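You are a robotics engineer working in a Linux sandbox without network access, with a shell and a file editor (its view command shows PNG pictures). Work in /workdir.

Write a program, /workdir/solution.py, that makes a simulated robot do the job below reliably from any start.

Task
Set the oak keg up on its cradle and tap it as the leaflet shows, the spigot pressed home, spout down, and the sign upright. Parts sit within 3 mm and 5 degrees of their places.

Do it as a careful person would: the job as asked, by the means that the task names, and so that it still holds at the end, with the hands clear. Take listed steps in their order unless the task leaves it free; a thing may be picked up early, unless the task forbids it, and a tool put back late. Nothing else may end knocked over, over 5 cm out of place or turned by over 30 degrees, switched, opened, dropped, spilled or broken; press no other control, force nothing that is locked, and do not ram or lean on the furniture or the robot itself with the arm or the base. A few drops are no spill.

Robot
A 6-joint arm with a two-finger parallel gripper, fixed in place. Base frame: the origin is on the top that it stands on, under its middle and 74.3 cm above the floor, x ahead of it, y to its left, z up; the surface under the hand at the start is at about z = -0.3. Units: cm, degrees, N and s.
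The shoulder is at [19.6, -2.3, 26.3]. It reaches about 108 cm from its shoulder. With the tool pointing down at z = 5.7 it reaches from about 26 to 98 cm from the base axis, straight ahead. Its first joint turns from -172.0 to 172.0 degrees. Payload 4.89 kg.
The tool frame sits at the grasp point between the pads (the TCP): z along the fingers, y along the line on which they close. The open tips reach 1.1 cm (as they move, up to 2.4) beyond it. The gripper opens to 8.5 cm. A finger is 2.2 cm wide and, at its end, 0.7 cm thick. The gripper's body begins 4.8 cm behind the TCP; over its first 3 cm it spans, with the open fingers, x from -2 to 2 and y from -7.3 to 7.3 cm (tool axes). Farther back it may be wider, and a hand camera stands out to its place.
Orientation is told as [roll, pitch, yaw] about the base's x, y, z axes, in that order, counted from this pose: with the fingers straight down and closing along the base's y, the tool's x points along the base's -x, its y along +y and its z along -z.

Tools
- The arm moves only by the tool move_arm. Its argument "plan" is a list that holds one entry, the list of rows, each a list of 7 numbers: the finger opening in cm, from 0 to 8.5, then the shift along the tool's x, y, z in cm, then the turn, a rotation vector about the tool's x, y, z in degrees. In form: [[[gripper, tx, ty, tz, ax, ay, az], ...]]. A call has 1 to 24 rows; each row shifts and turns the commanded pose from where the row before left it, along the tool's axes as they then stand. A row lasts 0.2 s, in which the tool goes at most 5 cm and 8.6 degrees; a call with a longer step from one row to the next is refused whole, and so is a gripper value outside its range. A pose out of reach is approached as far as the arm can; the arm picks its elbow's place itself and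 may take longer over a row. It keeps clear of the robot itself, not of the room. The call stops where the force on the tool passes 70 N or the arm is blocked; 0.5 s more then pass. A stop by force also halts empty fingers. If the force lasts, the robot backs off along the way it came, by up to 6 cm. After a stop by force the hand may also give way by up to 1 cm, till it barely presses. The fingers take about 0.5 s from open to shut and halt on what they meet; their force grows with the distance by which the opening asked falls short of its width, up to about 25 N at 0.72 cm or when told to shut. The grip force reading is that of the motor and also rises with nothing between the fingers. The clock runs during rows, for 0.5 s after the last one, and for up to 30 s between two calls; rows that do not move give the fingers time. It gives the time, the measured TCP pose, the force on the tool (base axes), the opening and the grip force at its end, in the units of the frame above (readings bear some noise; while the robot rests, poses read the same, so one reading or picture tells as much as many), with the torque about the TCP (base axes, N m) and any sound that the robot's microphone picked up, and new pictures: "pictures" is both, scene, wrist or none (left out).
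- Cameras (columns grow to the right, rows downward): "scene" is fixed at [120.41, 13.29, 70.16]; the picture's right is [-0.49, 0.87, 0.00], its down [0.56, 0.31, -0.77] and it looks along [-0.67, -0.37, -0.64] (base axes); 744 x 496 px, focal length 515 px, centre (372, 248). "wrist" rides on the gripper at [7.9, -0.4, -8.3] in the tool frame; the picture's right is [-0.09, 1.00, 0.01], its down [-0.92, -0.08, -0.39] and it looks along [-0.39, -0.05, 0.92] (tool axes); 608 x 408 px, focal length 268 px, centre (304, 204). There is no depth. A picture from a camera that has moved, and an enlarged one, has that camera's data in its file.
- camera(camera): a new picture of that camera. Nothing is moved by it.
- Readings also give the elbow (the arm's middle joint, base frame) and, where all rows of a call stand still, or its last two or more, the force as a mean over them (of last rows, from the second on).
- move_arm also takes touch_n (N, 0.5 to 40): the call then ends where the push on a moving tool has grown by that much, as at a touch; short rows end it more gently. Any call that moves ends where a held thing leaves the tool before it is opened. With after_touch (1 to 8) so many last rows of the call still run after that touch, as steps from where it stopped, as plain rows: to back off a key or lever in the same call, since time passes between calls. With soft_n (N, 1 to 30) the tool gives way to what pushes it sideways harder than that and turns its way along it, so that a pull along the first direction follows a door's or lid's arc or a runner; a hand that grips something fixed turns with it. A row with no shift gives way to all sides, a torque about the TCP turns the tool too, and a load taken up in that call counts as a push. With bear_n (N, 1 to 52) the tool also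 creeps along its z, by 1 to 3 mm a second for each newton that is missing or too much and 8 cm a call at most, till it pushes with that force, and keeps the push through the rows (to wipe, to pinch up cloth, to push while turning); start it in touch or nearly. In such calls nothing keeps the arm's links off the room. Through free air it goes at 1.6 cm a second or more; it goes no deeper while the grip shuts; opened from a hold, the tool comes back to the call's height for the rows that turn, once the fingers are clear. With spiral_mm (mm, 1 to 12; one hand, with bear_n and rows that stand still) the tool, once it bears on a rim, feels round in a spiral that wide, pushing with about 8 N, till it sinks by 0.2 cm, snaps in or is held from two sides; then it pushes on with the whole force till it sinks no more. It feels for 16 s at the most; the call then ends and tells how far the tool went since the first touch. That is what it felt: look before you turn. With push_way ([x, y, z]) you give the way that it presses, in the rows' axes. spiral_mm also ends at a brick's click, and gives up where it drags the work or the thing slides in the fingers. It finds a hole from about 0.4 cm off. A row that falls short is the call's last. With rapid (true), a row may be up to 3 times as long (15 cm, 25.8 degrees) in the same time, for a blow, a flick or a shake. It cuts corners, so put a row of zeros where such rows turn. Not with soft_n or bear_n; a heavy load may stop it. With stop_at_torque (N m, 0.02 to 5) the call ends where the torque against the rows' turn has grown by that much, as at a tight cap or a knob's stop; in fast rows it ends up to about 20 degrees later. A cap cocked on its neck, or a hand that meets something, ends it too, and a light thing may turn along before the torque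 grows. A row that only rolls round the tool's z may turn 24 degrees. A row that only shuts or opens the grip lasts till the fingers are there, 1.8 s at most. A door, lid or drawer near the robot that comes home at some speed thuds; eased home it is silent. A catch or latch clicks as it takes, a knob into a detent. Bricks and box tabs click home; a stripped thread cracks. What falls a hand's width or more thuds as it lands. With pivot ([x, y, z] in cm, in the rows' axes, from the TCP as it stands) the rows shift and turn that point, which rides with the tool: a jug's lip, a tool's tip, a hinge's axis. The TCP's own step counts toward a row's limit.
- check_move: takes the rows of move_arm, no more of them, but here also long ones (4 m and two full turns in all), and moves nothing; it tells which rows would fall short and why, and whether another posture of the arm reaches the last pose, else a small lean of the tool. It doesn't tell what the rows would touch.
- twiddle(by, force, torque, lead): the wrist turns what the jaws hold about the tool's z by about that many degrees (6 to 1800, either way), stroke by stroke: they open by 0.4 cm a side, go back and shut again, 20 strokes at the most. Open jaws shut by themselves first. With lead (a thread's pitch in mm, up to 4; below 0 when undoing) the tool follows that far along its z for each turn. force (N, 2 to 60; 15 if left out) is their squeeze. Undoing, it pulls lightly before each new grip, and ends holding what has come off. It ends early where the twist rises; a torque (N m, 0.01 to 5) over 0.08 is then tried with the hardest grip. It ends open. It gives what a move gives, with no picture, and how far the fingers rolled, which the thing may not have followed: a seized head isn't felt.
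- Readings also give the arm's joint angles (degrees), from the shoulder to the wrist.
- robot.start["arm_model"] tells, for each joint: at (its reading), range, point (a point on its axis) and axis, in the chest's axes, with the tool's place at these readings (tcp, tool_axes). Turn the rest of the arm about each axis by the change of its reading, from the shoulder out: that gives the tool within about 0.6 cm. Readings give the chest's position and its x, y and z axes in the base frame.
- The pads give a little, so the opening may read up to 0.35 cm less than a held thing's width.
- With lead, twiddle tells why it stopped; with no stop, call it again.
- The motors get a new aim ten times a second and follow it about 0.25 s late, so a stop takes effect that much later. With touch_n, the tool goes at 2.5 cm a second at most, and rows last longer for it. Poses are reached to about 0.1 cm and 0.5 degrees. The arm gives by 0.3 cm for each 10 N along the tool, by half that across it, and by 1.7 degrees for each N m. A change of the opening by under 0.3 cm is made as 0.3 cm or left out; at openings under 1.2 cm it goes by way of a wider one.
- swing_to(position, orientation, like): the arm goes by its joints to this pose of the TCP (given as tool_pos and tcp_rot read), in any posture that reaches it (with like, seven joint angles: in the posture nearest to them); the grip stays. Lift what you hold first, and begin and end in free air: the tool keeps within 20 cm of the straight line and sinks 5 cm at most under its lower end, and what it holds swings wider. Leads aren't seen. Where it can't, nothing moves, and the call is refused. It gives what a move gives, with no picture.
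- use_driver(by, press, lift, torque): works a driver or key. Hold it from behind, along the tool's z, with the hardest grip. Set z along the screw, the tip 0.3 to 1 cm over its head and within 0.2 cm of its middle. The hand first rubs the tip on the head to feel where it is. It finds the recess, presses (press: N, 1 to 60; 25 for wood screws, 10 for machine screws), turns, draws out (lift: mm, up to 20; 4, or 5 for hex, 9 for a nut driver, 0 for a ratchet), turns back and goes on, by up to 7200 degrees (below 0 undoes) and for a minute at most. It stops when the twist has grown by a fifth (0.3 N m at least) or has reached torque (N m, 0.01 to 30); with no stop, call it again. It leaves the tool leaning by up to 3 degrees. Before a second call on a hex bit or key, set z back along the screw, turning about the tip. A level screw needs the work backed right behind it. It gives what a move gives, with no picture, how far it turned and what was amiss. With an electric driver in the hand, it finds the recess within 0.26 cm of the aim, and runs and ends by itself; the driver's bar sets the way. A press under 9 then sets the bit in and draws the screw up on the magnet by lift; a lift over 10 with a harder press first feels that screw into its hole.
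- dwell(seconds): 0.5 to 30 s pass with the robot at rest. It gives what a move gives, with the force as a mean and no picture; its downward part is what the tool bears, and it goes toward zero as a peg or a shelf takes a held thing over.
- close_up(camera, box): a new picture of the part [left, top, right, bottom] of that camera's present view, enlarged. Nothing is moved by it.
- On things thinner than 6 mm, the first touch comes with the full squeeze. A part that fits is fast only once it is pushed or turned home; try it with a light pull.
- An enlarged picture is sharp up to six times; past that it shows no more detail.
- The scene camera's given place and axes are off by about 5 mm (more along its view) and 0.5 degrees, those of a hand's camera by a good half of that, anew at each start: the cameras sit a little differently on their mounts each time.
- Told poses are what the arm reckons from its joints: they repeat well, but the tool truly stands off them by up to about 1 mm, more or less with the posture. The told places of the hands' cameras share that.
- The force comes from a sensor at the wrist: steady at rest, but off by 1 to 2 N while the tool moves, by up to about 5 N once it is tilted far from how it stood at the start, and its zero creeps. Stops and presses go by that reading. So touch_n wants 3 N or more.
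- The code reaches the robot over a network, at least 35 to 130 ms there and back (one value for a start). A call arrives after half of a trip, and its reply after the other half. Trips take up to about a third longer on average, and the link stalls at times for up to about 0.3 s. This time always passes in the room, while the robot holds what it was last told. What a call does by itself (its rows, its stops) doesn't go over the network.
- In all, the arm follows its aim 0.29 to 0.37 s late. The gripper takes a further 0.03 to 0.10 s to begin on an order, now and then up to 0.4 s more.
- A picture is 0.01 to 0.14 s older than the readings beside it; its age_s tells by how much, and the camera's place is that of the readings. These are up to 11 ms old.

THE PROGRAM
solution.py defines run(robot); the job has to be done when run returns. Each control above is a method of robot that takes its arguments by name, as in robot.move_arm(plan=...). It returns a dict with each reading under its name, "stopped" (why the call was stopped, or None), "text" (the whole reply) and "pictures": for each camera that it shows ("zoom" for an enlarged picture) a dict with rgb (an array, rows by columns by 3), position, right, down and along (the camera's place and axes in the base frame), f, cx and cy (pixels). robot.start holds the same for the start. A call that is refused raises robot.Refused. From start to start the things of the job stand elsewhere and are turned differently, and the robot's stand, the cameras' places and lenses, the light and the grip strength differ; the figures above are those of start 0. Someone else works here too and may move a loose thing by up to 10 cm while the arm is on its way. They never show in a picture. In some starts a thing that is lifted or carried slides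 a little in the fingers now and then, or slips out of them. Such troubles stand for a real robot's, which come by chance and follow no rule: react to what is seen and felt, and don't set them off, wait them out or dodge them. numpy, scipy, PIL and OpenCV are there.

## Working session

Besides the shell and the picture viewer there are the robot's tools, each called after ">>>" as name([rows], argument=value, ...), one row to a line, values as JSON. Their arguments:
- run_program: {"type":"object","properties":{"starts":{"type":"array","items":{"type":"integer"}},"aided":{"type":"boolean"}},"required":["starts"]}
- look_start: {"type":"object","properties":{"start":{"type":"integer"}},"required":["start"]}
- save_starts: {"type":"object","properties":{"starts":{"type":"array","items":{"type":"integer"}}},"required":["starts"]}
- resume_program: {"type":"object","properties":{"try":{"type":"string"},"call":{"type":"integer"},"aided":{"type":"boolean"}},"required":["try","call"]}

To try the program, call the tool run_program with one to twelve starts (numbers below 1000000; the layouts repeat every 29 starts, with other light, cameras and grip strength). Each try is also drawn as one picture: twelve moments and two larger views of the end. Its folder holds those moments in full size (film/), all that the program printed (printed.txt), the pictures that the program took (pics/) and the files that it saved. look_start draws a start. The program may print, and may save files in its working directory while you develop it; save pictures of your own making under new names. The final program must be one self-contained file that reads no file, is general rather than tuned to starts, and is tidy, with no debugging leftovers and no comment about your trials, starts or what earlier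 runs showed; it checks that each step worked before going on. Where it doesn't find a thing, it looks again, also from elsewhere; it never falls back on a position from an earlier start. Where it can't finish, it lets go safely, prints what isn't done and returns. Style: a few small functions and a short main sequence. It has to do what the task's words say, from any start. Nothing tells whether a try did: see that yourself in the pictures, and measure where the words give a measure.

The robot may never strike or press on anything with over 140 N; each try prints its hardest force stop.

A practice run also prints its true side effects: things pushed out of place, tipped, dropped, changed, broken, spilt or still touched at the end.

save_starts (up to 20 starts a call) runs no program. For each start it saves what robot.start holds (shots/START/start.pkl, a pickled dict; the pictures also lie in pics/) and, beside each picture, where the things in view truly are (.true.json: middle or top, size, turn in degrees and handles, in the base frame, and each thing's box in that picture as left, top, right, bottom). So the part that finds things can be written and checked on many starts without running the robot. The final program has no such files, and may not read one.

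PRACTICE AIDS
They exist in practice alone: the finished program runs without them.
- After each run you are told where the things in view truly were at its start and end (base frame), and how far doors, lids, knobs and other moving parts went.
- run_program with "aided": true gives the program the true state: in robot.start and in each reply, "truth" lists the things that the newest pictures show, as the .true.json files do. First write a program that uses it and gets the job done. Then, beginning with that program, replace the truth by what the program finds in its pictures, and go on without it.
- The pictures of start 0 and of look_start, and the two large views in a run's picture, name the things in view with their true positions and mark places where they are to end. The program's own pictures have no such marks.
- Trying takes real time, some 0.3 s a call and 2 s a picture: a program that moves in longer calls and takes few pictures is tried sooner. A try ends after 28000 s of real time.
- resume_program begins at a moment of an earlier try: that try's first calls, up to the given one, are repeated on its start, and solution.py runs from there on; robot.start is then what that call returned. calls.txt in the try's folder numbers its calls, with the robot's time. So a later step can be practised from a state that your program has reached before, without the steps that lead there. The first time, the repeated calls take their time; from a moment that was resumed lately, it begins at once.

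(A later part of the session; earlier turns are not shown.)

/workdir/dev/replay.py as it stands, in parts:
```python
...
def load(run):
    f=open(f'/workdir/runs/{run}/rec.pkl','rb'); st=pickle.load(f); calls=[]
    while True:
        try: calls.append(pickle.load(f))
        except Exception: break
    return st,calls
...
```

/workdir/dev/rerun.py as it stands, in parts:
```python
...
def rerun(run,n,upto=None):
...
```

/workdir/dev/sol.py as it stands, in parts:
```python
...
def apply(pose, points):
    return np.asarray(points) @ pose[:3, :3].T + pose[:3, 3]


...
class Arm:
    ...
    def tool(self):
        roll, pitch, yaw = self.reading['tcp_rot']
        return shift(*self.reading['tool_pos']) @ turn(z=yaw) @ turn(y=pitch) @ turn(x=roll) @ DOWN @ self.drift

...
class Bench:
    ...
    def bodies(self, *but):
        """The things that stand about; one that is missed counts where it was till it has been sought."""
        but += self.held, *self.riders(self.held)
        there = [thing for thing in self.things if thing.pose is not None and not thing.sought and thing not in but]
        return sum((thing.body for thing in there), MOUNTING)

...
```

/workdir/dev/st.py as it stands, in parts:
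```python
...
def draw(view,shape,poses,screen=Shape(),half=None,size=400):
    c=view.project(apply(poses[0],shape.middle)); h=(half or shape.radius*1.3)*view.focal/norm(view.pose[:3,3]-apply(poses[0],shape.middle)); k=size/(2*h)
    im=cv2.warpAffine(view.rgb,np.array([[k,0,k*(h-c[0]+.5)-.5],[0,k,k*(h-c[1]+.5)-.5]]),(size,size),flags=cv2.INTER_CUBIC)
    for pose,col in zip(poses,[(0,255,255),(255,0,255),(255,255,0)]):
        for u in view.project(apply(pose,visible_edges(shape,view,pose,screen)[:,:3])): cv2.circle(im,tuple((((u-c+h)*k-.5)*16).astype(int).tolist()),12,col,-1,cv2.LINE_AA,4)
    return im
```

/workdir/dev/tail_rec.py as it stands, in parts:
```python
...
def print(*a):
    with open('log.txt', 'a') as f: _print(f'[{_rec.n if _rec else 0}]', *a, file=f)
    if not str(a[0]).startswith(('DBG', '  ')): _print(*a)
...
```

>>> run_program(starts=[5054,2926,3033,3037,2914], aided=true)

```text
start 5054: the program ran to its end; ended at 322 s after 177 calls; force stops 0; side effects: none; picture: runs/067_start5054/film.png
truly, at the start (base frame, cm): cradle rail middle [65.5, -40.8, 1.8], turned -115.0 degrees; cradle saddle middle [39.8, -29.4, 2.5], turned -71.0 degrees; cradle rail middle [19.5, -32.5, 1.8], turned 18.0 degrees; cradle saddle middle [29.4, -48.5, 2.5], turned 135.0 degrees; small oak keg middle [31.4, 16.8, 7.7], turned -84.0 degrees; spigot handle middle [53.9, -33.2, 1.8], turned -35.0 degrees; wooden bung middle [9.9, 38.2, 1.1], turned 177.0 degrees; vent peg middle [46.8, -51.8, 1.5], turned -96.0 degrees; copper drip dish middle [45.1, 7.0, 1.0], turned 93.0 degrees; chalk sign middle [48.1, -45.3, 2.9], turned -84.0 degrees; wooden spigot middle [50.1, -23.1, 2.9], turned -84.0 degrees; keg leaflet middle [63.3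, -4.5, 12.7], turned -78.0 degrees
truly, at the end (base frame, cm): cradle rail middle [65.5, -40.8, 1.8], turned -115.0 degrees; cradle saddle middle [39.8, -29.4, 2.5], turned -71.0 degrees; cradle rail middle [19.5, -32.5, 1.8], turned 18.0 degrees; cradle saddle middle [29.4, -48.5, 2.5], turned 135.0 degrees; small oak keg middle [31.4, 16.8, 7.7], turned -84.0 degrees; spigot handle middle [53.9, -33.2, 1.8], turned -35.0 degrees; wooden bung middle [9.9, 38.2, 1.1], turned 177.0 degrees; vent peg middle [46.8, -51.8, 1.5], turned -96.0 degrees; copper drip dish middle [45.1, 7.0, 1.0], turned 93.0 degrees; chalk sign middle [48.1, -45.3, 2.9], turned -84.0 degrees; wooden spigot middle [50.1, -23.1, 2.9], turned -84.0 degrees; keg leaflet middle [63.3, -4.5, 12.7], turned -78.0 degrees
real 238 s, robot 151 s, cpu 66

start 2926: the program ran to its end; ended at 324 s after 174 calls; force stops 0; side effects: none; picture: runs/067_start2926/film.png
truly, at the start (base frame, cm): cradle rail middle [33.3, -17.0, 1.2], turned 78.0 degrees; cradle saddle middle [19.9, -18.3, 1.9], turned 129.0 degrees; cradle rail middle [17.4, -29.3, 1.2], turned 17.0 degrees; cradle saddle middle [7.5, -58.6, 1.9], turned -22.0 degrees; small oak keg middle [72.1, -33.2, 7.0], turned 176.0 degrees; spigot handle middle [33.7, -37.2, 1.2], turned 13.0 degrees; wooden bung middle [83.3, -28.4, 0.5], turned -76.0 degrees; vent peg middle [5.6, -27.5, 0.9], turned 154.0 degrees; copper drip dish middle [94.1, -42.8, 0.4], turned -61.0 degrees; chalk sign middle [8.1, -39.4, 2.3], turned 176.0 degrees; wooden spigot middle [29.6, -44.9, 2.3], turned 176.0 degrees
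truly, at the end (base frame, cm): cradle rail middle [33.3, -17.0, 1.2], turned 78.0 degrees; cradle saddle middle [19.9, -18.3, 1.9], turned 129.0 degrees; cradle rail middle [17.4, -29.3, 1.2], turned 17.0 degrees; cradle saddle middle [7.5, -58.6, 1.9], turned -22.0 degrees; small oak keg middle [72.1, -33.2, 7.0], turned 176.0 degrees; spigot handle middle [33.7, -37.2, 1.2], turned 13.0 degrees; wooden bung middle [83.3, -28.4, 0.5], turned -76.0 degrees; copper drip dish middle [94.1, -42.8, 0.4], turned -61.0 degrees; chalk sign middle [8.1, -39.4, 2.3], turned 176.0 degrees; wooden spigot middle [29.6, -44.9, 2.3], turned 176.0 degrees; keg leaflet middle [53.7, -58.9, 12.2], turned -174.0 degrees
real 257 s, robot 151 s, cpu 77

start 3033: the program ran to its end; ended at 322 s after 171 calls; force stops 0; side effects: none; picture: runs/067_start3033/film.png
truly, at the start (base frame, cm): cradle rail middle [24.5, -86.8, 1.7], turned -84.0 degrees; cradle saddle middle [29.6, -75.6, 2.4], turned -102.0 degrees; cradle rail middle [2.5, -61.1, 1.7], turned -15.0 degrees; cradle saddle middle [49.1, -87.8, 2.4], turned 62.0 degrees; small oak keg middle [30.0, -26.5, 7.4], turned -95.0 degrees; spigot handle middle [27.4, -97.5, 1.7], turned -116.0 degrees; wooden bung middle [10.8, -47.5, 1.0], turned 111.0 degrees; vent peg middle [24.0, -72.9, 1.4], turned 134.0 degrees; copper drip dish middle [42.3, -17.7, 0.9], turned -64.0 degrees; chalk sign middle [34.8, -90.7, 2.8], turned -95.0 degrees; wooden spigot middle [40.7, -69.4, 2.8], turned -95.0 degrees
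truly, at the end (base frame, cm): cradle rail middle [24.5, -86.8, 1.7], turned -84.0 degrees; cradle saddle middle [29.6, -75.6, 2.4], turned -102.0 degrees; cradle rail middle [2.5, -61.1, 1.7], turned -15.0 degrees; cradle saddle middle [49.1, -87.8, 2.4], turned 62.0 degrees; small oak keg middle [30.0, -26.5, 7.4], turned -95.0 degrees; spigot handle middle [27.4, -97.5, 1.7], turned -116.0 degrees; wooden bung middle [10.8, -47.5, 1.0], turned 111.0 degrees; vent peg middle [24.0, -72.9, 1.4], turned 134.0 degrees; chalk sign middle [34.8, -90.7, 2.8], turned -95.0 degrees; wooden spigot middle [40.7, -69.4, 2.8], turned -95.0 degrees
real 235 s, robot 150 s, cpu 65

start 3037: the program ran to its end; ended at 303 s after 174 calls; force stops 0; side effects: none; picture: runs/067_start3037/film.png
truly, at the start (base frame, cm): cradle rail middle [0.2, -61.6, 1.1], turned -4.0 degrees; cradle saddle middle [52.8, -73.4, 1.8], turned -117.0 degrees; cradle rail middle [19.7, -74.9, 1.1], turned 15.0 degrees; cradle saddle middle [16.9, -94.3, 1.8], turned 109.0 degrees; small oak keg middle [27.5, -26.8, 7.0], turned -91.0 degrees; spigot handle middle [30.4, -63.6, 1.2], turned -108.0 degrees; vent peg middle [40.8, -60.1, 0.8], turned -48.0 degrees; copper drip dish middle [9.2, -46.5, 0.3], turned -2.0 degrees; chalk sign middle [36.4, -90.4, 2.2], turned -91.0 degrees; wooden spigot middle [41.0, -68.7, 2.2], turned -91.0 degrees
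truly, at the end (base frame, cm): cradle rail middle [0.2, -61.6, 1.1], turned -4.0 degrees; cradle saddle middle [52.8, -73.4, 1.8], turned -117.0 degrees; cradle rail middle [19.7, -74.9, 1.1], turned 15.0 degrees; cradle saddle middle [16.9, -94.3, 1.8], turned 109.0 degrees; small oak keg middle [27.5, -26.8, 7.0], turned -91.0 degrees; spigot handle middle [30.4, -63.6, 1.2], turned -108.0 degrees; vent peg middle [40.8, -60.1, 0.8], turned -48.0 degrees; copper drip dish middle [9.2, -46.5, 0.3], turned -2.0 degrees; chalk sign middle [36.4, -90.4, 2.2], turned -91.0 degrees; wooden spigot middle [41.0, -68.7, 2.2], turned -91.0 degrees; keg leaflet middle [55.0, -42.6, 12.4], turned -86.0 degrees
real 236 s, robot 147 s, cpu 66

start 2914: the program ran to its end; ended at 319 s after 175 calls; force stops 0; side effects: none; picture: runs/067_start2914/film.png
truly, at the start (base frame, cm): cradle rail middle [39.4, -14.3, 1.1], turned -105.0 degrees; cradle saddle middle [30.7, -7.0, 1.8], turned -158.0 degrees; cradle rail middle [23.8, -49.5, 1.1], turned 61.0 degrees; cradle saddle middle [15.4, -26.1, 1.8], turned 3.0 degrees; small oak keg middle [78.0, -22.6, 7.0], turned 178.0 degrees; spigot handle middle [36.0, -27.2, 1.1], turned 97.0 degrees; wooden bung middle [65.8, -31.4, 0.4], turned 124.0 degrees; vent peg middle [30.1, -37.4, 0.8], turned 31.0 degrees; copper drip dish middle [101.4, -30.6, 0.3], turned -97.0 degrees; chalk sign middle [14.1, -30.7, 2.2], turned 178.0 degrees; wooden spigot middle [35.9, -35.7, 2.2], turned 178.0 degrees; keg leaflet middle [62.7, -50.8, 12.3], turned -178.0 degrees
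truly, at the end (base frame, cm): cradle rail middle [39.4, -14.3, 1.1], turned -105.0 degrees; cradle saddle middle [30.7, -7.0, 1.8], turned -158.0 degrees; cradle rail middle [23.8, -49.5, 1.1], turned 61.0 degrees; cradle saddle middle [15.4, -26.1, 1.8], turned 3.0 degrees; small oak keg middle [78.0, -22.6, 7.0], turned 178.0 degrees; spigot handle middle [36.0, -27.2, 1.1], turned 97.0 degrees; wooden bung middle [65.8, -31.4, 0.4], turned 124.0 degrees; vent peg middle [30.1, -37.4, 0.8], turned 31.0 degrees; copper drip dish middle [101.4, -30.6, 0.3], turned -97.0 degrees; chalk sign middle [14.1, -30.7, 2.2], turned 178.0 degrees; wooden spigot middle [35.9, -35.7, 2.2], turned 178.0 degrees; keg leaflet middle [62.7, -50.8, 12.3], turned -178.0 degrees
real 246 s, robot 155 s, cpu 63
```

```bash
cd /workdir && echo '{"most":1700}' > dev/cfg.json; ./S 067; ./S 066; W=150 ./L 066_start5054 | awk '/==== sign/{f=1} f' | grep -v "step" | head -120; sed -n 88,97p src/20_kit.py
```

```text
## 067_start2914
keg.83 o.20 rac.87 rai.9 rai.86 sad.93 sad.93 sta.83 spi.94 sig.81 dis.95 o.80 bun.9 peg.92 han.94 | hold min 0

  175 real 246 s, robot 155 s, cpu 63
## 067_start2926
keg.83 o.70 rac.92 rai.88 rai.89 sad.93 sad.92 sta.82 spi.95 sig.9 dis.96 o.80 bun.94 peg.94 han.94 | hold min 0

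  174 real 257 s, robot 151 s, cpu 77
## 067_start3033
keg.88 o.0 rac.9 rai.89 rai.91 sad.89 sad.91 sta.83 spi.95 sig.9 dis.94 o.80 bun.94 peg.91 han.95 | hold min 0

  171 real 235 s, robot 150 s, cpu 65
## 067_start3037
keg.83 o.70 rac.86 rai.9 rai.86 sad.92 sad.93 sta.81 spi.96 sig.91 dis.95 o.80 bun.94 peg.87 han.93 | hold min 0

  174 real 236 s, robot 147 s, cpu 66
## 067_start5054
keg.81 o.0 rac.91 rai.88 rai.89 sad.93 sad.93 sta.86 spi.95 sig.9 dis.9 o.80 bun.94 peg.93 han.89 | hold min 0

  177 real 238 s, robot 151 s, cpu 66
## 066_start2906
keg.86 o.05 rac.89 rai.92 rai.9 sad.91 sad.92 sta.85 spi.95 sig.93 dis.96 o.80 bun.94 peg.94 han.27 t.86 dis.77 o.78 | hold min 0.61
170:rail 200:rail spiral 235:rail 267:saddle 297:saddle spiral 331:dish 
  344 STOP stopped in row 20: the held thing left the tool; the commanded po <thud> 
  344 the dish has slipped out 376:dish 413:keg 445:spigot <snap> pull -0.41 pull -0.08 499:handle 
  527 there is no way to put the handle there 547:handle 593:bung 640:bung[0.13 0.16 3.72] 655:peg 710:sign final saddle [-0.11 0.21 0.14] True final dish [-0.1 0.15 3.85] True 
  769 The keg is set up and tapped. 
  769 real 1170 s, robot 841 s, cpu 208
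## 066_start2908
keg.85 o.70 rac.91 rai.91 rai.95 sad.93 sad.95 sta.87 spi.95 sig.91 dis.93 o.80 bun.94 peg.93 han.89 rai.86 dis.94 o.80 | hold min 0.39
170:rail 
  182 STOP stopped in row 6: the held thing left the tool; the commanded pos <thud> 
  182 the rail has slipped out 211:rail 244:rail spiral 281:rail spiral 315:saddle 345:saddle 376:dish 
  388 STOP stopped in row 21: the held thing left the tool; the commanded po <thud> 
  388 the dish has slipped out 424:dish[0.51 1.75 16.73] 457:keg 488:spigot <snap> pull -0.30 547:handle 593:bung 642:peg 696:sign spiral 
  756 The keg is set up and tapped. 
  756 real 1182 s, robot 867 s, cpu 214
## 066_start5052
keg.84 o.01 rac.84 rai.88 rai.83 sad.92 sad.9 sta.85 spi.95 sig.92 dis.96 o.80 bun.94 peg.92 han.43 t.87 | hold min 0.51
175:rail 203:rail 234:rail 265:saddle 297:saddle 329:dish spiral 365:keg 396:spigot J <snap> pull -0.21 pull -0.11 452:handle 514:bung 562:peg 616:sign 
  675 The keg is set up and tapped. 
  675 real 1142 s, robot 817 s, cpu 198
## 066_start5054
keg.83 o.21 rac.91 rai.88 rai.9 sad.94 sad.92 sta.87 spi.95 sig.9 dis.93 o.80 bun.95 peg.92 han.9 | hold min 0.54

  5 STOP stopped in row 16: the force on the tool passed its limit at 76 N 
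  5 the arm was stopped: stopped in row 16: the force on the tool passed its limit at 76 N (the readings are from after the stop); the commanded pose is n 179:rail spiral 214:rail 244:saddle 274:saddle 
  289 there is no way to put the saddle there 307:saddle 344:dish 383:keg 414:spigot <snap> pull -0.18 pull -0.11 466:handle 513:bung 564:peg 619:sign spiral 
  664 the sign did not go in 712:sign J J J J J J J J J J J J J J 
  848 The keg is set up and tapped. 
  848 real 1236 s, robot 966 s, cpu 170
## 066_start5081
keg.84 o.70 rac.89 rai.87 rai.89 sad.92 sad.89 sta.85 spi.95 sig.9 dis.96 o.80 bun.94 peg.94 han t.0 han.32 t.89 | hold min 0.6
180:rail 211:rail spiral 244:rail 274:saddle spiral 307:saddle 338:dish spiral 374:keg 407:spigot <snap> pull -0.55 pull -0.09 462:handle 524:bung 570:peg 624:sign 
  683 The keg is set up and tapped. 
  683 real 1122 s, robot 806 s, cpu 190
## 066_start5083
keg.79 o.21 rac.87 rai.88 rai.89 sad.93 sad.93 sta.87 spi.94 sig.89 dis.9 o.80 bun.94 peg.94 han.94 sad.91 sad.83 sig.6 t.88 sig.84 | hold min 0.22
197:rail spiral 231:rail 262:saddle 297:saddle 
  309 STOP stopped in row 17: the held thing left the tool; the commanded po 
  309 the saddle has slipped out 341:saddle 
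  359 the saddle does not sit in the hand as it should 
  361 STOP stopped in row 5: the held thing left the tool; the commanded pos 389:saddle 
  399 there is no way to put the saddle there 418:saddle 448:saddle 481:dish 514:keg 544:spigot <snap> pull -0.23 pull -0.07 596:handle J 644:bung 694:bung[0.04 0.12 2.43] 710:peg 766:sign spiral spiral 
  814 the sign did not go in 883:sign spiral 915:sign 
  925 there is no way to put the sign there spiral spiral spiral 998:sign spiral 1030:sign 
  1087 The keg is set up and tapped. 
  1087 real 1747 s, robot 1285 s, cpu 344
[619] ==== sign [-0.48 38.45 0.1]
[624] before sign [-0.01 -0.11 0.01 -0.22 0.01 0.18] 0.88 lean 20 cost 38 0
[626] grip 0.61 0.59 [0.92 0.31 0.54] None
[629] hold [-0.18 0.04 0.13 0. 1.84 0.21] 0.67 0.62 0.78
[635] hold [-0.18 -0.03 0.13 0.02 2.06 -0.03] 0.68 0.55 0.72
[635] base [-0.03 -0.01 0. -0. 0. -0.05] 0.47
[636] over [0. -0. 1.55 0.1 -0.2 -0.1] [0.9 -0.2 0.1]
[638] hold [-0.14 0.02 0.11 -0.04 1.03 0.61] 0.6 0.61 0.76
[638] base [-0.03 -0.01 0. -0.01 0.01 -0.07] 0.42
[639] over [-0.06 0.02 1.1 -0.14 0.14 -0.11] [0.8 0.3 -0.4]
[640] down [-0.09 0. 0.82 -0.14 0.14 -0.11] [0.5 -0.1 -0.7]
[641] down [-0.09 0. 0.8 -0.14 0.14 -0.11] [0.2 0. -1.2]
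[642] STOP stopped in row 2: it sank and bears again, or is held from two sides; the commanded pose is now the measured one
[642] spiral [-0.7 0.09 0.55 -0.14 -0.16 0.69] [0.19 0.81 6.7]
[647] hold [0.11 -0.08 0.12 -0.61 -2.16 -0.51] 0.48 0.58 0.72
[647] base [-0.03 -0.01 -0.02 -0. 0.01 -0.03] 0.48
[648] over [-0.06 0.05 1.44 0.13 -0.04 0.09] [0.1 0.1 -0.7]
[649] base [-0.02 -0.01 0.01 -0.01 0. -0.05] 0.45
[650] over [-0.09 0.08 1.33 0.14 0.07 0.21] [0.4 0.5 -0.4]
[651] down [-0.04 0.07 1.33 0.14 -0.03 0.21] [0.6 0.4 2.4]
[652] down [-0.06 0.07 1.33 0.14 0.07 0.21] [0.7 0.2 0.]
[657] hold [-0.03 0.01 0.03 0.11 0.22 0.01] 0.72 0.54 0.69
[657] base [-0.03 0. 0. -0.01 0. -0.03] 0.5
[658] over [0.02 0.08 1.47 0.06 -0.2 0.16] [0.4 -0.1 -0.4]
[659] base [-0.03 -0.01 0.01 -0.01 0.01 -0.08] 0.47
[660] over [0.03 0.08 1.36 0.06 -0.21 0.2] [0.7 0.7 0.]
[661] down [0.04 0.08 1.36 0.06 -0.21 0.2] [0.4 -0.4 0.3]
[662] down [0.02 0.07 1.35 0.06 -0.21 0.2] [0.7 0.1 -0.5]
[664] the sign did not go in
[670] hold [-0.24 -0.07 0.13 -0.5 2.38 0.11] 0.56 0.57 0.71
[670] base [0. 0. 0. 0. 0. 0.] 0.0
[671] over [-0.03 0.03 2.34 0.28 0.08 0.03] [1. 0.4 -0.4]
[673] hold [-0.18 -0.08 0.17 -0.6 1.76 0.51] 0.54 0.6 0.74
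[673] base [0. 0. 0. 0. 0. 0.] 0.0
[677] over [0.08 0.06 2.07 0.06 0.04 0.14] [-1. -1.5 9.4]
[682] hold [0.12 0.07 -0.1 0.4 -1.33 -0.4] 0.52 0.59 0.73
[682] base [0. 0. 0. 0. 0. 0.] 0.0
[683] over [0.04 0.08 2.39 0.08 0.01 -0.27] [0.6 0.1 0.4]
[685] hold [-0.24 -0.14 0.15 -1.21 2.08 0.31] 0.44 0.59 0.73
[685] base [0. 0. 0. 0. 0. 0.] 0.0
[686] over [-0.04 0.02 2.12 -0.16 0.39 0.02] [0.7 -0.4 0.7]
[687] down [-0.03 0.02 2.12 -0.16 0.39 0.02] [0.4 -0.6 0.6]
[688] down [-0.03 0.02 2.12 -0.16 0.39 0.02] [0.2 -0.1 0.6]
[693] hold [0.21 0.14 -0.11 1.28 -1.85 -0.38] 0.5 0.59 0.73
[693] base [0. 0. 0. 0. 0. 0.] 0.0
[694] over [0.03 0.03 2.3 0.05 -0.46 -0.32] [0.3 -0.2 -0.4]
[696] hold [-0.26 -0.1 0.18 -0.73 2.07 0.56] 0.44 0.59 0.73
[696] base [0. 0. 0. 0. 0. 0.] 0.0
[697] over [-0.06 -0. 2.14 -0.2 0.61 0.13] [0.4 -0.5 0.2]
[698] down [-0.07 -0. 2.14 -0.2 0.71 0.13] [0.9 0. 0.2]
[699] down [-0.06 -0.01 2.14 -0.2 0.61 0.13] [0.7 0. 0.5]
[712] seen sign [0.62 -0.18 0.17 4.5 -10.22 -0.65] 0.78
[712] ==== sign [-0.36 38.36 11.16]
[717] before sign [-0.07 0.19 0.3 -0.07 -0.06 -0.18] 0.87 lean 4 cost 37 0
[719] grip 0.61 0.59 [-0.29 -0.59 -0.15] None
[722] hold [0.2 -0.15 0.08 -1.7 -1.28 0.65] 0.52 0.55 0.66
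[728] hold [-0.15 -0.08 0.1 -0.23 1.42 0.41] 0.43 0.59 0.71
[728] base [-0. 0.01 -0.07 0. 0.03 0.05] 0.5
[729] over [-0.01 0.04 2.06 -0.09 0.55 0.14] [0.4 -0.2 0.5]
[731] hold [-0.15 0.25 -1.04 1.09 2.23 -0.29] 0.42 0.73 0.83
[731] base [-0.04 0.01 -0.03 -0.01 0.04 -0.03] 0.51
[732] over [0.06 0.01 1.07 0.07 -0.22 -0.14] [1.1 -0.7 -0.5]
[733] down [0.02 0.05 1. 0.07 -0.22 -0.14] [0.6 -0.9 -0.5]
[734] down [0.01 0.02 0.8 0.07 -0.22 -0.14] [0.1 -0.5 -1.]
[784] hold [0.09 -0.01 -0.01 -0.02 -1.08 0.32] 0.77 0.72 0.82
[784] base [-0.04 0.01 0. -0.01 -0. -0.03] 0.58
[785] over [0.13 -0.03 1.49 -0.03 -0.05 -0.12] [0.8 -0.5 -0.7]
[786] base [-0.02 -0.02 -0.02 -0.01 0.03 -0.11] 0.53
[788] over [0.03 -0.03 1.03 -0.03 -0.09 -0.03] [0.5 -0.2 -0.7]
[789] down [0.03 -0.04 0.74 -0.03 -0.09 -0.03] [0.8 -0.5 -0.6]
[790] down [0.01 -0.03 0.75 -0.03 -0.09 -0.03] [0.5 -0.1 -1.1]
[807] hold [-0.01 0.01 0. -0.01 0.46 -0.14] 0.8 0.71 0.81
[807] base [-0.05 0.02 0.01 -0.02 -0.01 -0.] 0.56
[808] over [0.08 -0.03 1.56 -0.23 0.11 -0.35] [0.6 -0.7 -1.]
[809] base [-0.01 0. -0.01 -0.01 0.02 -0.05] 0.52
[810] over [0.05 0.01 1.12 -0.14 0.08 -0.22] [1. 0. -0.3]
[811] down [0.07 -0.02 0.62 -0.24 0.08 -0.1] [-0.1 -0.5 -1.3]
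[812] down [0.06 0.01 -0. -0.14 0.08 -0.12] [1.2 -1.7 -0.9]
[818] register [-0.03 0. 0.03 0. 0. -0.07] 0.73
[822] register [-0.01 0. 0. 0. 0. -0.02] 0.66
[822] seen sign [0.04 -0.01 -0.14 -0.23 -0.21 -0.86] 0.89
[822] inspected sign [0.07 -0. -0.16 -0.39 -0.11 -1.03]
[828] register [-0.01 -0. 0.01 0. 0. -0.02] 0.76
[834] register [0.01 0.01 0.01 0. 0. -0.] 0.65
[834] also bung [-0. 0. 0. -0.2 -0.1 0.01] 0.82
[834] also peg [-0.01 -0.01 0.01 -0.07 0.12 0.] 0.87
[834] neck 0.85 0.63
[834] seen keg [0. 0. -0.01 -0.07 0. 0.07] 0.85
[840] register [-0.04 0.01 0.02 0. 0. -0.04] 0.69
[846] register [-0.04 -0. 0.02 0. 0. -0.] 0.75
[846] also spigot [0.01 0.04 0.01 -0.02 -0.04 -0.11] 0.83
[846] also dish [-0.03 -0.04 -0.03 -0.08 0.47 -0.1] 0.88
[846] seen handle [0. 0.04 0.01 0.14 0.32 -0.24] 0.91
[848] final keg [0. 0.11 0.29] True
[848] final rail [-0.04 0.1 0.36] True
[848] final rail [-0.06 0.07 0.23] True
[848] final saddle [-0.12 0.13 0.21] True
[848] final saddle [-0.16 0.16 0.14] True
[848] final spigot [0.07 0.09 0.25] True
[848] final sign [-0.16 0.17 1.1] True
[848] final dish [-0.12 0.15 0.54] True
[848] final bung [-0.07 0.12 0.48] True
[848] final peg [0.11 0.11 0.59] True
[848] final handle [0.04 0.07 0.53] True
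[848] The keg is set up and tapped.
[848] real 1236 s, robot 966 s, cpu 170
        [Grip(shift(z=2.5), 1.4, 0.6), Grip(shift(z=1.7) @ ALONG_Y, 3.4, 0.5, MAKESHIFT), Grip(shift(z=0.3), 0.61, 0.5, MAKESHIFT)],
        (ON_SIDE, ON_HEAD, TOPPLING)),
    'sign': Kind(
        plank(0.3, (-3, 3, 0, 5.5, 5.5)), 180,
        [Grip(shift(x, 0, 4.3), 0.6, 0.9, 10 * abs(x)) for x in (0, -1.8, 1.8)]
        + [Grip(shift(z=2.75), 0.6, 0.9, 30), Grip(shift(z=4.3) @ turn(z=90), 6.0, 0.9, 40)]
        + [Grip(shift(x, 0, 2.75) @ ALONG_Y, 5.5, 0.9, 40) for x in (-1.8, 1.8)],
        (ON_SIDE, ON_END, ON_HEAD), holder=('stand', shift(z=0.4))),
}
```

```bash
cd /workdir && cat dev/replay.py | head -40; cat > tmp/s1.py <<'EOF'
from st import *
start,calls=load('066_start5054')
for n in [636,639,640,641,642,648,650,651,652,661,686,687,688,733,734,740,750,789,790,811,812]:
    nm,kw,r=calls[n-1]
    print(n,nm,len(kw.get('plan',[[]])[0]),{k:v for k,v in kw.items() if k!='plan'},r.get('tool_pos'),r.get('joint angles'),(r.get('stopped') or '')[:130])
print(calls[650][2]['text'][:900])
EOF
./P tmp/s1.py
```

```text
import pickle, cv2, sys, numpy as np
sys.path.insert(0,'/workdir/dev')
def load(run):
    f=open(f'/workdir/runs/{run}/rec.pkl','rb'); st=pickle.load(f); calls=[]
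    while True:
        try: calls.append(pickle.load(f))
        except Exception: break
    return st,calls
def decode(q):
    r=dict(q); r['pictures']={k:dict(p,rgb=cv2.imdecode(p['rgb'],1)) for k,p in q['pictures'].items()}; return r
class End(Exception): pass
class Fake:
    class Refused(Exception): pass
    def __init__(s,run): s.start,s.calls=load(run); s.n=0
    def __getattr__(s,name):
        def call(**kw):
            if s.n>=len(s.calls): raise End()
            nm,k,q=s.calls[s.n]; s.n+=1
            if nm!=name: raise End(f'call {s.n}: {name} instead of {nm}')
            return decode(q)
        return call
636 move_arm 4 {'touch_n': 4} [23.32, -16.44, 7.6] [-79.4, -1.3, 0.0, 155.2, 138.2, 88.6, 4.7] 
639 move_arm 2 {'touch_n': 4} [23.33, -16.44, 7.05] [-79.3, -0.1, 0.0, 156.0, 141.0, 88.6, 5.5] 
640 move_arm 11 {'touch_n': 4} [23.31, -16.42, 6.77] [-79.3, 0.8, 0.0, 156.2, 142.0, 88.6, 5.4] stopped in row 4: the force on the tool changed by as much as was asked; the commanded pose now lies on the row's line, as far alo
641 move_arm 9 {'touch_n': 4} [23.31, -16.42, 6.75] [-79.3, 0.9, 0.0, 156.2, 142.1, 88.6, 5.4] stopped in row 2: the force on the tool changed by as much as was asked; the commanded pose now lies on the row's line, as far alo
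642 move_arm 2 {'bear_n': 8, 'spiral_mm': 3, 'push_way': [-0.25699045519250213, -0.001046695384694272, 0.9664133744773623]} [23.34, -15.77, 6.5] [-78.8, 0.8, 0.0, 157.2, 143.4, 88.7, 5.2] stopped in row 2: it sank and bears again, or is held from two sides; the commanded pose is now the measured one
648 move_arm 4 {'touch_n': 4} [23.38, -16.52, 7.23] [-80.0, 0.2, 0.0, 154.7, 138.0, 88.0, 3.8] 
650 move_arm 1 {'touch_n': 4} [23.41, -16.5, 7.14] [-80.0, 0.5, 0.0, 154.7, 138.2, 88.0, 3.8] stopped in row 1: the force on the tool changed by as much as was asked; the commanded pose now lies on the row's line, as far alo
651 move_arm 13 {'touch_n': 4} [23.41, -16.54, 7.14] [-80.0, 0.5, 0.0, 154.7, 138.3, 88.0, 3.8] stopped in row 2: the force on the tool changed by as much as was asked; the commanded pose now lies on the row's line, as far alo
652 move_arm 13 {'touch_n': 4} [23.41, -16.53, 7.14] [-80.0, 0.6, 0.0, 154.7, 138.2, 88.0, 3.8] stopped in row 2: the force on the tool changed by as much as was asked; the commanded pose now lies on the row's line, as far alo
661 move_arm 13 {'touch_n': 4} [23.42, -16.6, 7.14] [-79.7, 0.5, 0.0, 154.8, 138.8, 88.2, 4.2] stopped in row 2: the force on the tool changed by as much as was asked; the commanded pose now lies on the row's line, as far alo
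686 move_arm 2 {'touch_n': 4} [48.31, -46.06, 7.14] [-62.5, 38.6, 0.0, 94.8, 122.8, 83.3, 21.4] stopped in row 2: the force on the tool changed by as much as was asked; the commanded pose now lies on the row's line, as far alo
687 move_arm 18 {'touch_n': 4} [48.31, -46.07, 7.14] [-62.4, 38.6, 0.0, 94.8, 122.8, 83.3, 21.4] stopped in row 3: the force on the tool changed by as much as was asked; the commanded pose now lies on the row's line, as far alo
688 move_arm 18 {'touch_n': 4} [48.31, -46.07, 7.14] [-62.5, 38.6, 0.0, 94.8, 122.8, 83.3, 21.4] stopped in row 3: the force on the tool changed by as much as was asked; the commanded pose now lies on the row's line, as far alo
733 move_arm 11 {'touch_n': 4} [23.44, -17.81, 8.25] [-79.8, -5.0, 0.0, 158.6, 146.4, 88.5, 5.0] stopped in row 3: the force on the tool changed by as much as was asked; the commanded pose now lies on the row's line, as far alo
734 move_arm 11 {'touch_n': 4} [23.41, -17.8, 8.05] [-79.9, -4.3, 0.0, 158.8, 147.2, 88.5, 4.9] stopped in row 4: the force on the tool changed by as much as was asked; the commanded pose now lies on the row's line, as far alo
740 move_arm 7 {} [23.41, -17.88, 7.98] [-79.8, -3.9, 0.0, 158.6, 147.4, 88.7, 4.9] 
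750 move_arm 7 {} [23.4, -17.56, 7.52] [-79.7, -2.7, 0.0, 159.3, 149.2, 88.7, 5.0] 
789 move_arm 11 {'touch_n': 4} [23.33, -17.88, 7.97] [-80.2, -3.8, 0.0, 158.1, 145.9, 88.4, 4.9] stopped in row 4: the force on the tool changed by as much as was asked; the commanded pose now lies on the row's line, as far alo
790 move_arm 9 {'touch_n': 4} [23.33, -17.86, 7.98] [-80.2, -3.8, 0.0, 158.1, 145.8, 88.4, 4.9] stopped in row 3: the force on the tool changed by as much as was asked; the commanded pose now lies on the row's line, as far alo
811 move_arm 11 {'touch_n': 4} [23.4, -17.91, 7.86] [-79.9, -3.3, 0.0, 158.2, 146.8, 88.6, 5.2] stopped in row 5: the force on the tool changed by as much as was asked; the commanded pose now lies on the row's line, as far alo
812 move_arm 8 {'touch_n': 4} [23.42, -17.9, 7.24] [-79.9, -1.1, 0.0, 158.6, 149.4, 88.6, 5.2] stopped in row 7: the force on the tool changed by as much as was asked; the commanded pose now lies on the row's line, as far alo
time_s: 1047.8
tool_pos: [23.41, -16.54, 7.14]
tcp_rot: [0.8, 17.0, -83.9]
wrist_force: [0.6, 0.4, 2.4]
torque: [0.11, 0.13, 0.01]
width: 0.61
finger_force: 22.5
joint angles: [-80.0, 0.5, 0.0, 154.7, 138.3, 88.0, 3.8]
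elbow: [6.79, -0.3, 68.79]
joints allow a turn about the tool's z of: [170.0, -170.0]
chest position: [0.01, -0.01, 26.3]
chest axes: [[1.0, 0.0, 0.0], [0.0, 1.0, 0.0], [0.0, 0.0, 1.0]]
stops so far: 1, the hardest at 76 N
stopped in row 2: the force on the tool changed by as much as was asked; the commanded pose now lies on the row's line, as far along as the tool got
```

```bash
cd /workdir && ls runs/066_start5054/ | head -40; cat dev/rerun.py; cat src/40_vision.py | sed -n '1,175p'
```

```text
calls.txt
film
film.png
log.txt
pics
printed.txt
rec.pkl
solution.py
state_179_rail.pkl
state_214_rail.pkl
state_244_saddle.pkl
state_274_saddle.pkl
state_307_saddle.pkl
state_344_dish.pkl
state_383_keg.pkl
state_414_spigot.pkl
state_466_handle.pkl
state_513_bung.pkl
state_564_peg.pkl
state_619_sign.pkl
state_712_sign.pkl
# replay a run from a state dump on, with hooks
from st import *
def rerun(run,n,upto=None):
    f=Fake(run); b=state(f'{run}/state_{n}_*'); name=glob.glob(f'/workdir/runs/{run}/state_{n}_*')[0].split('_')[-1][:-4]
    f.n=n; b.arm.robot=f
    if upto: f.calls=f.calls[:upto]
    part=[t for t in b.named(name) if not t.fitted][0]
    try: sol.advance(b,part)
    except (End,Trouble) as e: print('end',f.n,e)
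    return b
# ---------------------------------------------------------------- pictures

DOUBTFUL, LIKELY, SURE = 0.45, 0.58, 0.76      # agreements of a model with the pictures


def read(image, pixels):
    """The image's values at an array of pixels."""
    pixels = (pixels - 0.5).astype(np.float32)
    return cv2.remap(image, pixels[..., 0], pixels[..., 1], cv2.INTER_LINEAR)


def squared_gradient(image, blur):
    """The colour gradient with its angle doubled, so that both signs of an edge count alike."""
    image = cv2.GaussianBlur(image, (0, 0), blur)
    gx, gy = (cv2.Scharr(image, -1, *order, scale=1 / 32) for order in ((1, 0), (0, 1)))
    total = np.ones((1, 3), np.float32)
    return np.dstack([cv2.transform(gx * gx - gy * gy, total), cv2.transform(2 * gx * gy, total)])


def doubled(normals):
    return np.stack([normals[..., 0] ** 2 - normals[..., 1] ** 2, 2 * normals[..., 0] * normals[..., 1]], -1)


def camera_pose(picture):
    axes = Rotation.from_matrix(np.c_[picture['right'], picture['down'], picture['along']])
    return shift(*picture['position']) @ turn(*axes.as_rotvec(degrees=True))


class View:
    """A picture, its camera, and what of the robot stood in it."""

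    def __init__(self, picture, joints, robot_shape=Shape()):
        self.rgb = picture['rgb']
        self.focal, self.centre = picture['f'], np.array([picture['cx'], picture['cy']])
        self.size = np.array(self.rgb.shape[1::-1])
        self.pose = self.told = camera_pose(picture)
        self.joints, self.robot_shape = joints, robot_shape
        self.doubt = 0.0            # how far aside all that it shows may be, against other views

    @property
    def tones(self):
        return 16 * np.sqrt(self.rgb.astype(np.float32) + 20)

    @cached_property
    def gradient(self):
        return squared_gradient(self.tones, 0.8)

    @cached_property
    def grain(self):
        return max(0.6, float(np.median(norm(self.gradient[::3, ::3], axis=2))) ** 0.5)

    def weights(self, screen):
        """How much each pixel tells about the bench: most straight down, nothing on the robot or on the screen."""
        free = np.zeros(self.size[::-1], np.uint8)
        free[2:-2, 2:-2] = 1
        for solid in self.robot_shape.solids + screen.solids:
            points = np.concatenate([share * solid + (1 - share) * solid[:48, None] for share in (0.2, 0.5)]).reshape(-1, 3)
            ahead = np.r_[solid, points][apply(inv(self.pose), np.r_[solid, points])[:, 2] > 1]
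            if len(ahead) > 4:
                cv2.fillConvexPoly(free, cv2.convexHull(self.project(ahead).astype(np.int32)), 0)
        edges = screen.edges[self.covers(self.project(screen.edges[:, :3])), None]
        cv2.polylines(free, self.project(edges[..., :3] + [[-0.5], [0.5]] * edges[..., 3:]).astype(np.int32), False, 0)
        rays = (grid(*map(np.arange, self.size)).swapaxes(0, 1) - self.centre) / self.focal
        steep = -(rays @ self.pose[2, :2] + self.pose[2, 2]) / np.sqrt(1 + (rays ** 2).sum(2))
        return (cv2.erode(free, np.ones((9, 9))) * np.maximum(steep - 0.35, 0) * 3).astype(np.float32)

    def project(self, points):
        points = (points - self.pose[:3, 3]) @ self.pose[:3, :3]
        return points[..., :2] / np.maximum(points[..., 2:], 0.01) * self.focal + self.centre

    def covers(self, pixels):
        return ((pixels > 4) & (pixels < self.size - 4)).all(-1)

    def sees(self, points, screen=Shape()):
        eye = self.pose[:3, 3]
        seen = self.covers(self.project(points))
        seen[seen] = ~self.robot_shape.hides(eye, points[seen], 0.06) & ~screen.hides(eye, points[seen], -0.02)
        return seen

    def trace(self, edges, pose):
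        """Pixels, normals and pixels per cm of the edge points of a shape at the pose."""
        points = apply(pose, edges[:, :3])
        pixels = self.project(points)
        along = self.project(apply(pose, edges[:, :3] + 0.01 * edges[:, 3:])) - pixels
        zoom = self.focal / ((points - self.pose[:3, 3]) @ self.pose[:3, 2])
        return pixels, along[:, ::-1] * [1, -1] / norm(along, axis=1, keepdims=True), zoom

    def nearest_edges(self, pixels, normals, reach):
        """How far along each normal the likeliest edge lies, and its strength in grains (0 for none)."""
        steps = np.arange(-int(reach.max()) - 2, int(reach.max()) + 3)
        gradient = read(self.gradient, pixels[:, None] + steps[:, None] * normals[:, None])
        strength = np.sqrt(np.maximum((gradient * doubled(normals)[:, None]).sum(2), 0)) / self.grain
        before, here, after, steps = strength[:, :-2], strength[:, 1:-1], strength[:, 2:], steps[1:-1]
        peak = (here >= before) & (here > after) & (here > 2.2) & (np.abs(steps) <= reach[:, None] + 0.5)
        best = np.arange(len(pixels)), (peak * here ** 0.6 * np.exp(-1.5 * (steps / reach[:, None]) ** 2)).argmax(1)
        bend = np.minimum(before + after - 2 * here, -1e-6)[best]
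        return steps[best[1]] + np.clip((before - after)[best] / (2 * bend), -1, 1), (peak * here)[best]


def visible_edges(shape, view, pose, screen):
    edges = shape.outline((inv(pose) @ view.pose)[:3, 3])
    return edges[view.sees(apply(pose, edges[:, :3]), screen)]


def agreement(shape, views, poses, screen):
    """The share of the shape's edges that the views show, each at its pose; hidden edges count a little."""
    found, count = 0, 10
    for view, pose in zip(views, poses):
        edges = shape.outline((inv(pose) @ view.pose)[:3, 3])
        seen = view.sees(apply(pose, edges[:, :3]), screen)
        count += np.where(seen, 1, 0.1).sum()
        if seen.any():
            pixels, normals, zoom = view.trace(edges[seen], pose)
            reach = np.maximum(0.06 * zoom, 1.0)
            distance, strength = view.nearest_edges(pixels, normals, reach)
            found += np.minimum(strength / 4, 1) @ (np.abs(distance) < reach)
    return found / count


def edge_equations(view, edges, poses, reach):
    """Per edge point: how far off its edge lies, how far that is trusted, how far off it may be,
    how it moves from the first of the poses to each of the others, and with the view's doubt."""
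    if not len(edges):
        return np.zeros((4 + len(poses), 0))
    pixels, normals, zoom = view.trace(edges, poses[0])
    distance, strength = view.nearest_edges(pixels, normals, np.maximum(reach * zoom, 1.5))
    trust = 0.15 * strength ** 2 / (strength ** 2 + 25) / (0.3 ** 2 + (0.01 * zoom) ** 2)
    moves = [((view.project(apply(pose, edges[:, :3])) - pixels) * normals).sum(1) for pose in poses[1:]]
    return np.array([distance, trust, np.maximum(0.5 * reach * zoom, 0.7), *moves, *normals.T * zoom * view.doubt])


def fit_pose(shape, views, guess, spread, reach=0.4, screen=Shape(), pivot=None):
    """The pose near the guess at which the shape's edges meet those in the views, and their agreement.

    spread tells how far the guess may be off along and about the pivot's axes; the screen hides edges.
    """
    if not views:
        return guess, 0.0
    pivot = shift(*apply(guess, shape.middle)) if pivot is None else pivot
    ways, rest = np.diag(spread)[np.flatnonzero(spread)].astype(float), inv(pivot) @ guess
    count, x = len(ways), np.zeros(len(ways) + 2 * len(views))

    def asides():
        return [shift(*view.pose[:3, :2] @ aside * view.doubt) for view, aside in zip(views, x[count:].reshape(-1, 2))]

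    for number, reach in enumerate(np.geomspace(reach, 0.06, 7)):
        poses = np.array([pivot @ nudge((x[:count] + step) @ ways) @ rest for step in 1e-3 * np.eye(count + 1, count, -1)])
        if number in (0, 3):
            seen = [visible_edges(shape, view, poses[0], screen) for view in views]
        equations = [edge_equations(view, edges, aside @ poses, reach) for view, edges, aside in zip(views, seen, asides())]
        distance, trust, limit, *moves = np.hstack(equations)[:-2]
        slopes, step = np.r_[1e3 * np.array(moves), block_diag(*[rows[-2:] for rows in equations])], 0 * x
        for _ in range(5):
            weighted = slopes * trust / (1 + ((step @ slopes - distance) / limit) ** 2) ** 2
            prior = 1 / (1 + (np.arange(len(x)) < count) * (x + step) ** 2 / 3)
            step = np.linalg.solve(weighted @ slopes.T + np.diag(prior), weighted @ distance - prior * x)
        x += step
        x[count:] = np.clip(x[count:], -3, 3)
    pose = pivot @ nudge(x[:count] @ ways) @ rest
    return pose, agreement(shape, views, [aside @ pose for aside in asides()], screen)


def refit(shape, views, guess, spread, screen, pivot=None):
    """Fit a shape near the guess; where that agrees badly, also from a little further off in all ways."""
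    pivot = shift(*apply(guess, shape.middle)) if pivot is None else pivot
    best = fit_pose(shape, views, guess, spread, 0.35, screen, pivot)
    if best[1] < SURE:
        wide = np.array(spread) * 4
        starts = [pivot @ nudge(side * way) @ inv(pivot) @ guess for way in np.diag(wide) for side in (-2, -1, 1, 2)]
        fits = [fit_pose(shape, views, start, wide, 0.45, screen, pivot) for start in [guess] + starts]
        other = max(fits, key=lambda fit: fit[1])
        best = other if other[1] > max(best[1] + 0.08, LIKELY) else best
    return best
```

```bash
cd /workdir && cat > tmp/s2.py <<'EOF'
from rerun import *
ims=[]
mh=sol.measure_hold
def hook(b,view,enough=1.0):
    g=b.arm.tool@b.hold; n=b.arm.robot.n
    tr=[t for t in b.arm.robot.calls[n-1][2].get('truth',[]) if 'sign' in t['name']]
    looks=[]; lk=b.arm.look
    b.arm.look=lambda *a,**k: looks.append(lk(*a,**k)) or looks[-1]
    r=mh(b,view,enough); del b.arm.look
    p=b.arm.tool@b.hold
    print(n,'guess',apply(g,b.held.shape.middle),'fit',apply(p,b.held.shape.middle),[(t['centre'],t['size'],t['foot_top_z'],t['tilt']) for t in tr],b.scale)
    if len(ims)<8 and looks: ims.extend([draw(view,b.held.shape,[g,p],b.bodies(),size=480),draw(looks[0],b.held.shape,[g,p],b.bodies(),size=480)])
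    return r
sol.measure_hold=hook
sol.print=lambda *a:None
rerun('066_start5054',619,700)
cv2.imwrite('tmp/a.png',np.vstack([np.hstack(ims[0::2][:3]),np.hstack(ims[1::2][:3])])[...,::-1])
EOF
./P tmp/s2.py
```

```text
628 guess [ 48.11 -45.33   5.99] fit [ 48.13 -45.23   6.12] [([48.1, -45.3, 6.1], [5.9, 0.6, 5.4], [3.4, 8.8], 0)] 0.9864261547659122
634 guess [ 23.34 -15.91   6.3 ] fit [ 23.3  -15.83   6.43] [([23.3, -16.0, 6.3], [5.9, 0.6, 5.4], [3.5, 9.1], 2)] 0.9864261547659122
637 guess [ 23.28 -15.89   4.81] fit [ 23.3  -15.81   4.92] [([23.3, -16.1, 4.7], [5.9, 0.6, 5.4], [1.8, 7.6], 4)] 0.9864261547659122
646 guess [ 23.36 -15.76   6.54] fit [ 23.31 -15.78   6.65] [([23.4, -16.1, 6.4], [5.9, 0.6, 5.4], [3.5, 9.4], 5)] 0.9864261547659122
649 guess [ 23.33 -15.84   4.68] fit [ 23.33 -15.84   4.68] [([23.4, -16.2, 4.5], [5.9, 0.6, 5.4], [1.4, 7.5], 6)] 0.9864261547659122
656 guess [ 23.29 -15.79   6.68] fit [ 23.29 -15.77   6.71] [([23.3, -16.1, 6.5], [5.9, 0.6, 5.4], [3.5, 9.4], 5)] 0.9864261547659122
659 guess [ 23.39 -15.91   4.73] fit [ 23.39 -15.91   4.73] [([23.4, -16.2, 4.5], [5.9, 0.6, 5.4], [1.4, 7.5], 6)] 0.9864261547659122
end 664 the sign did not go in
```

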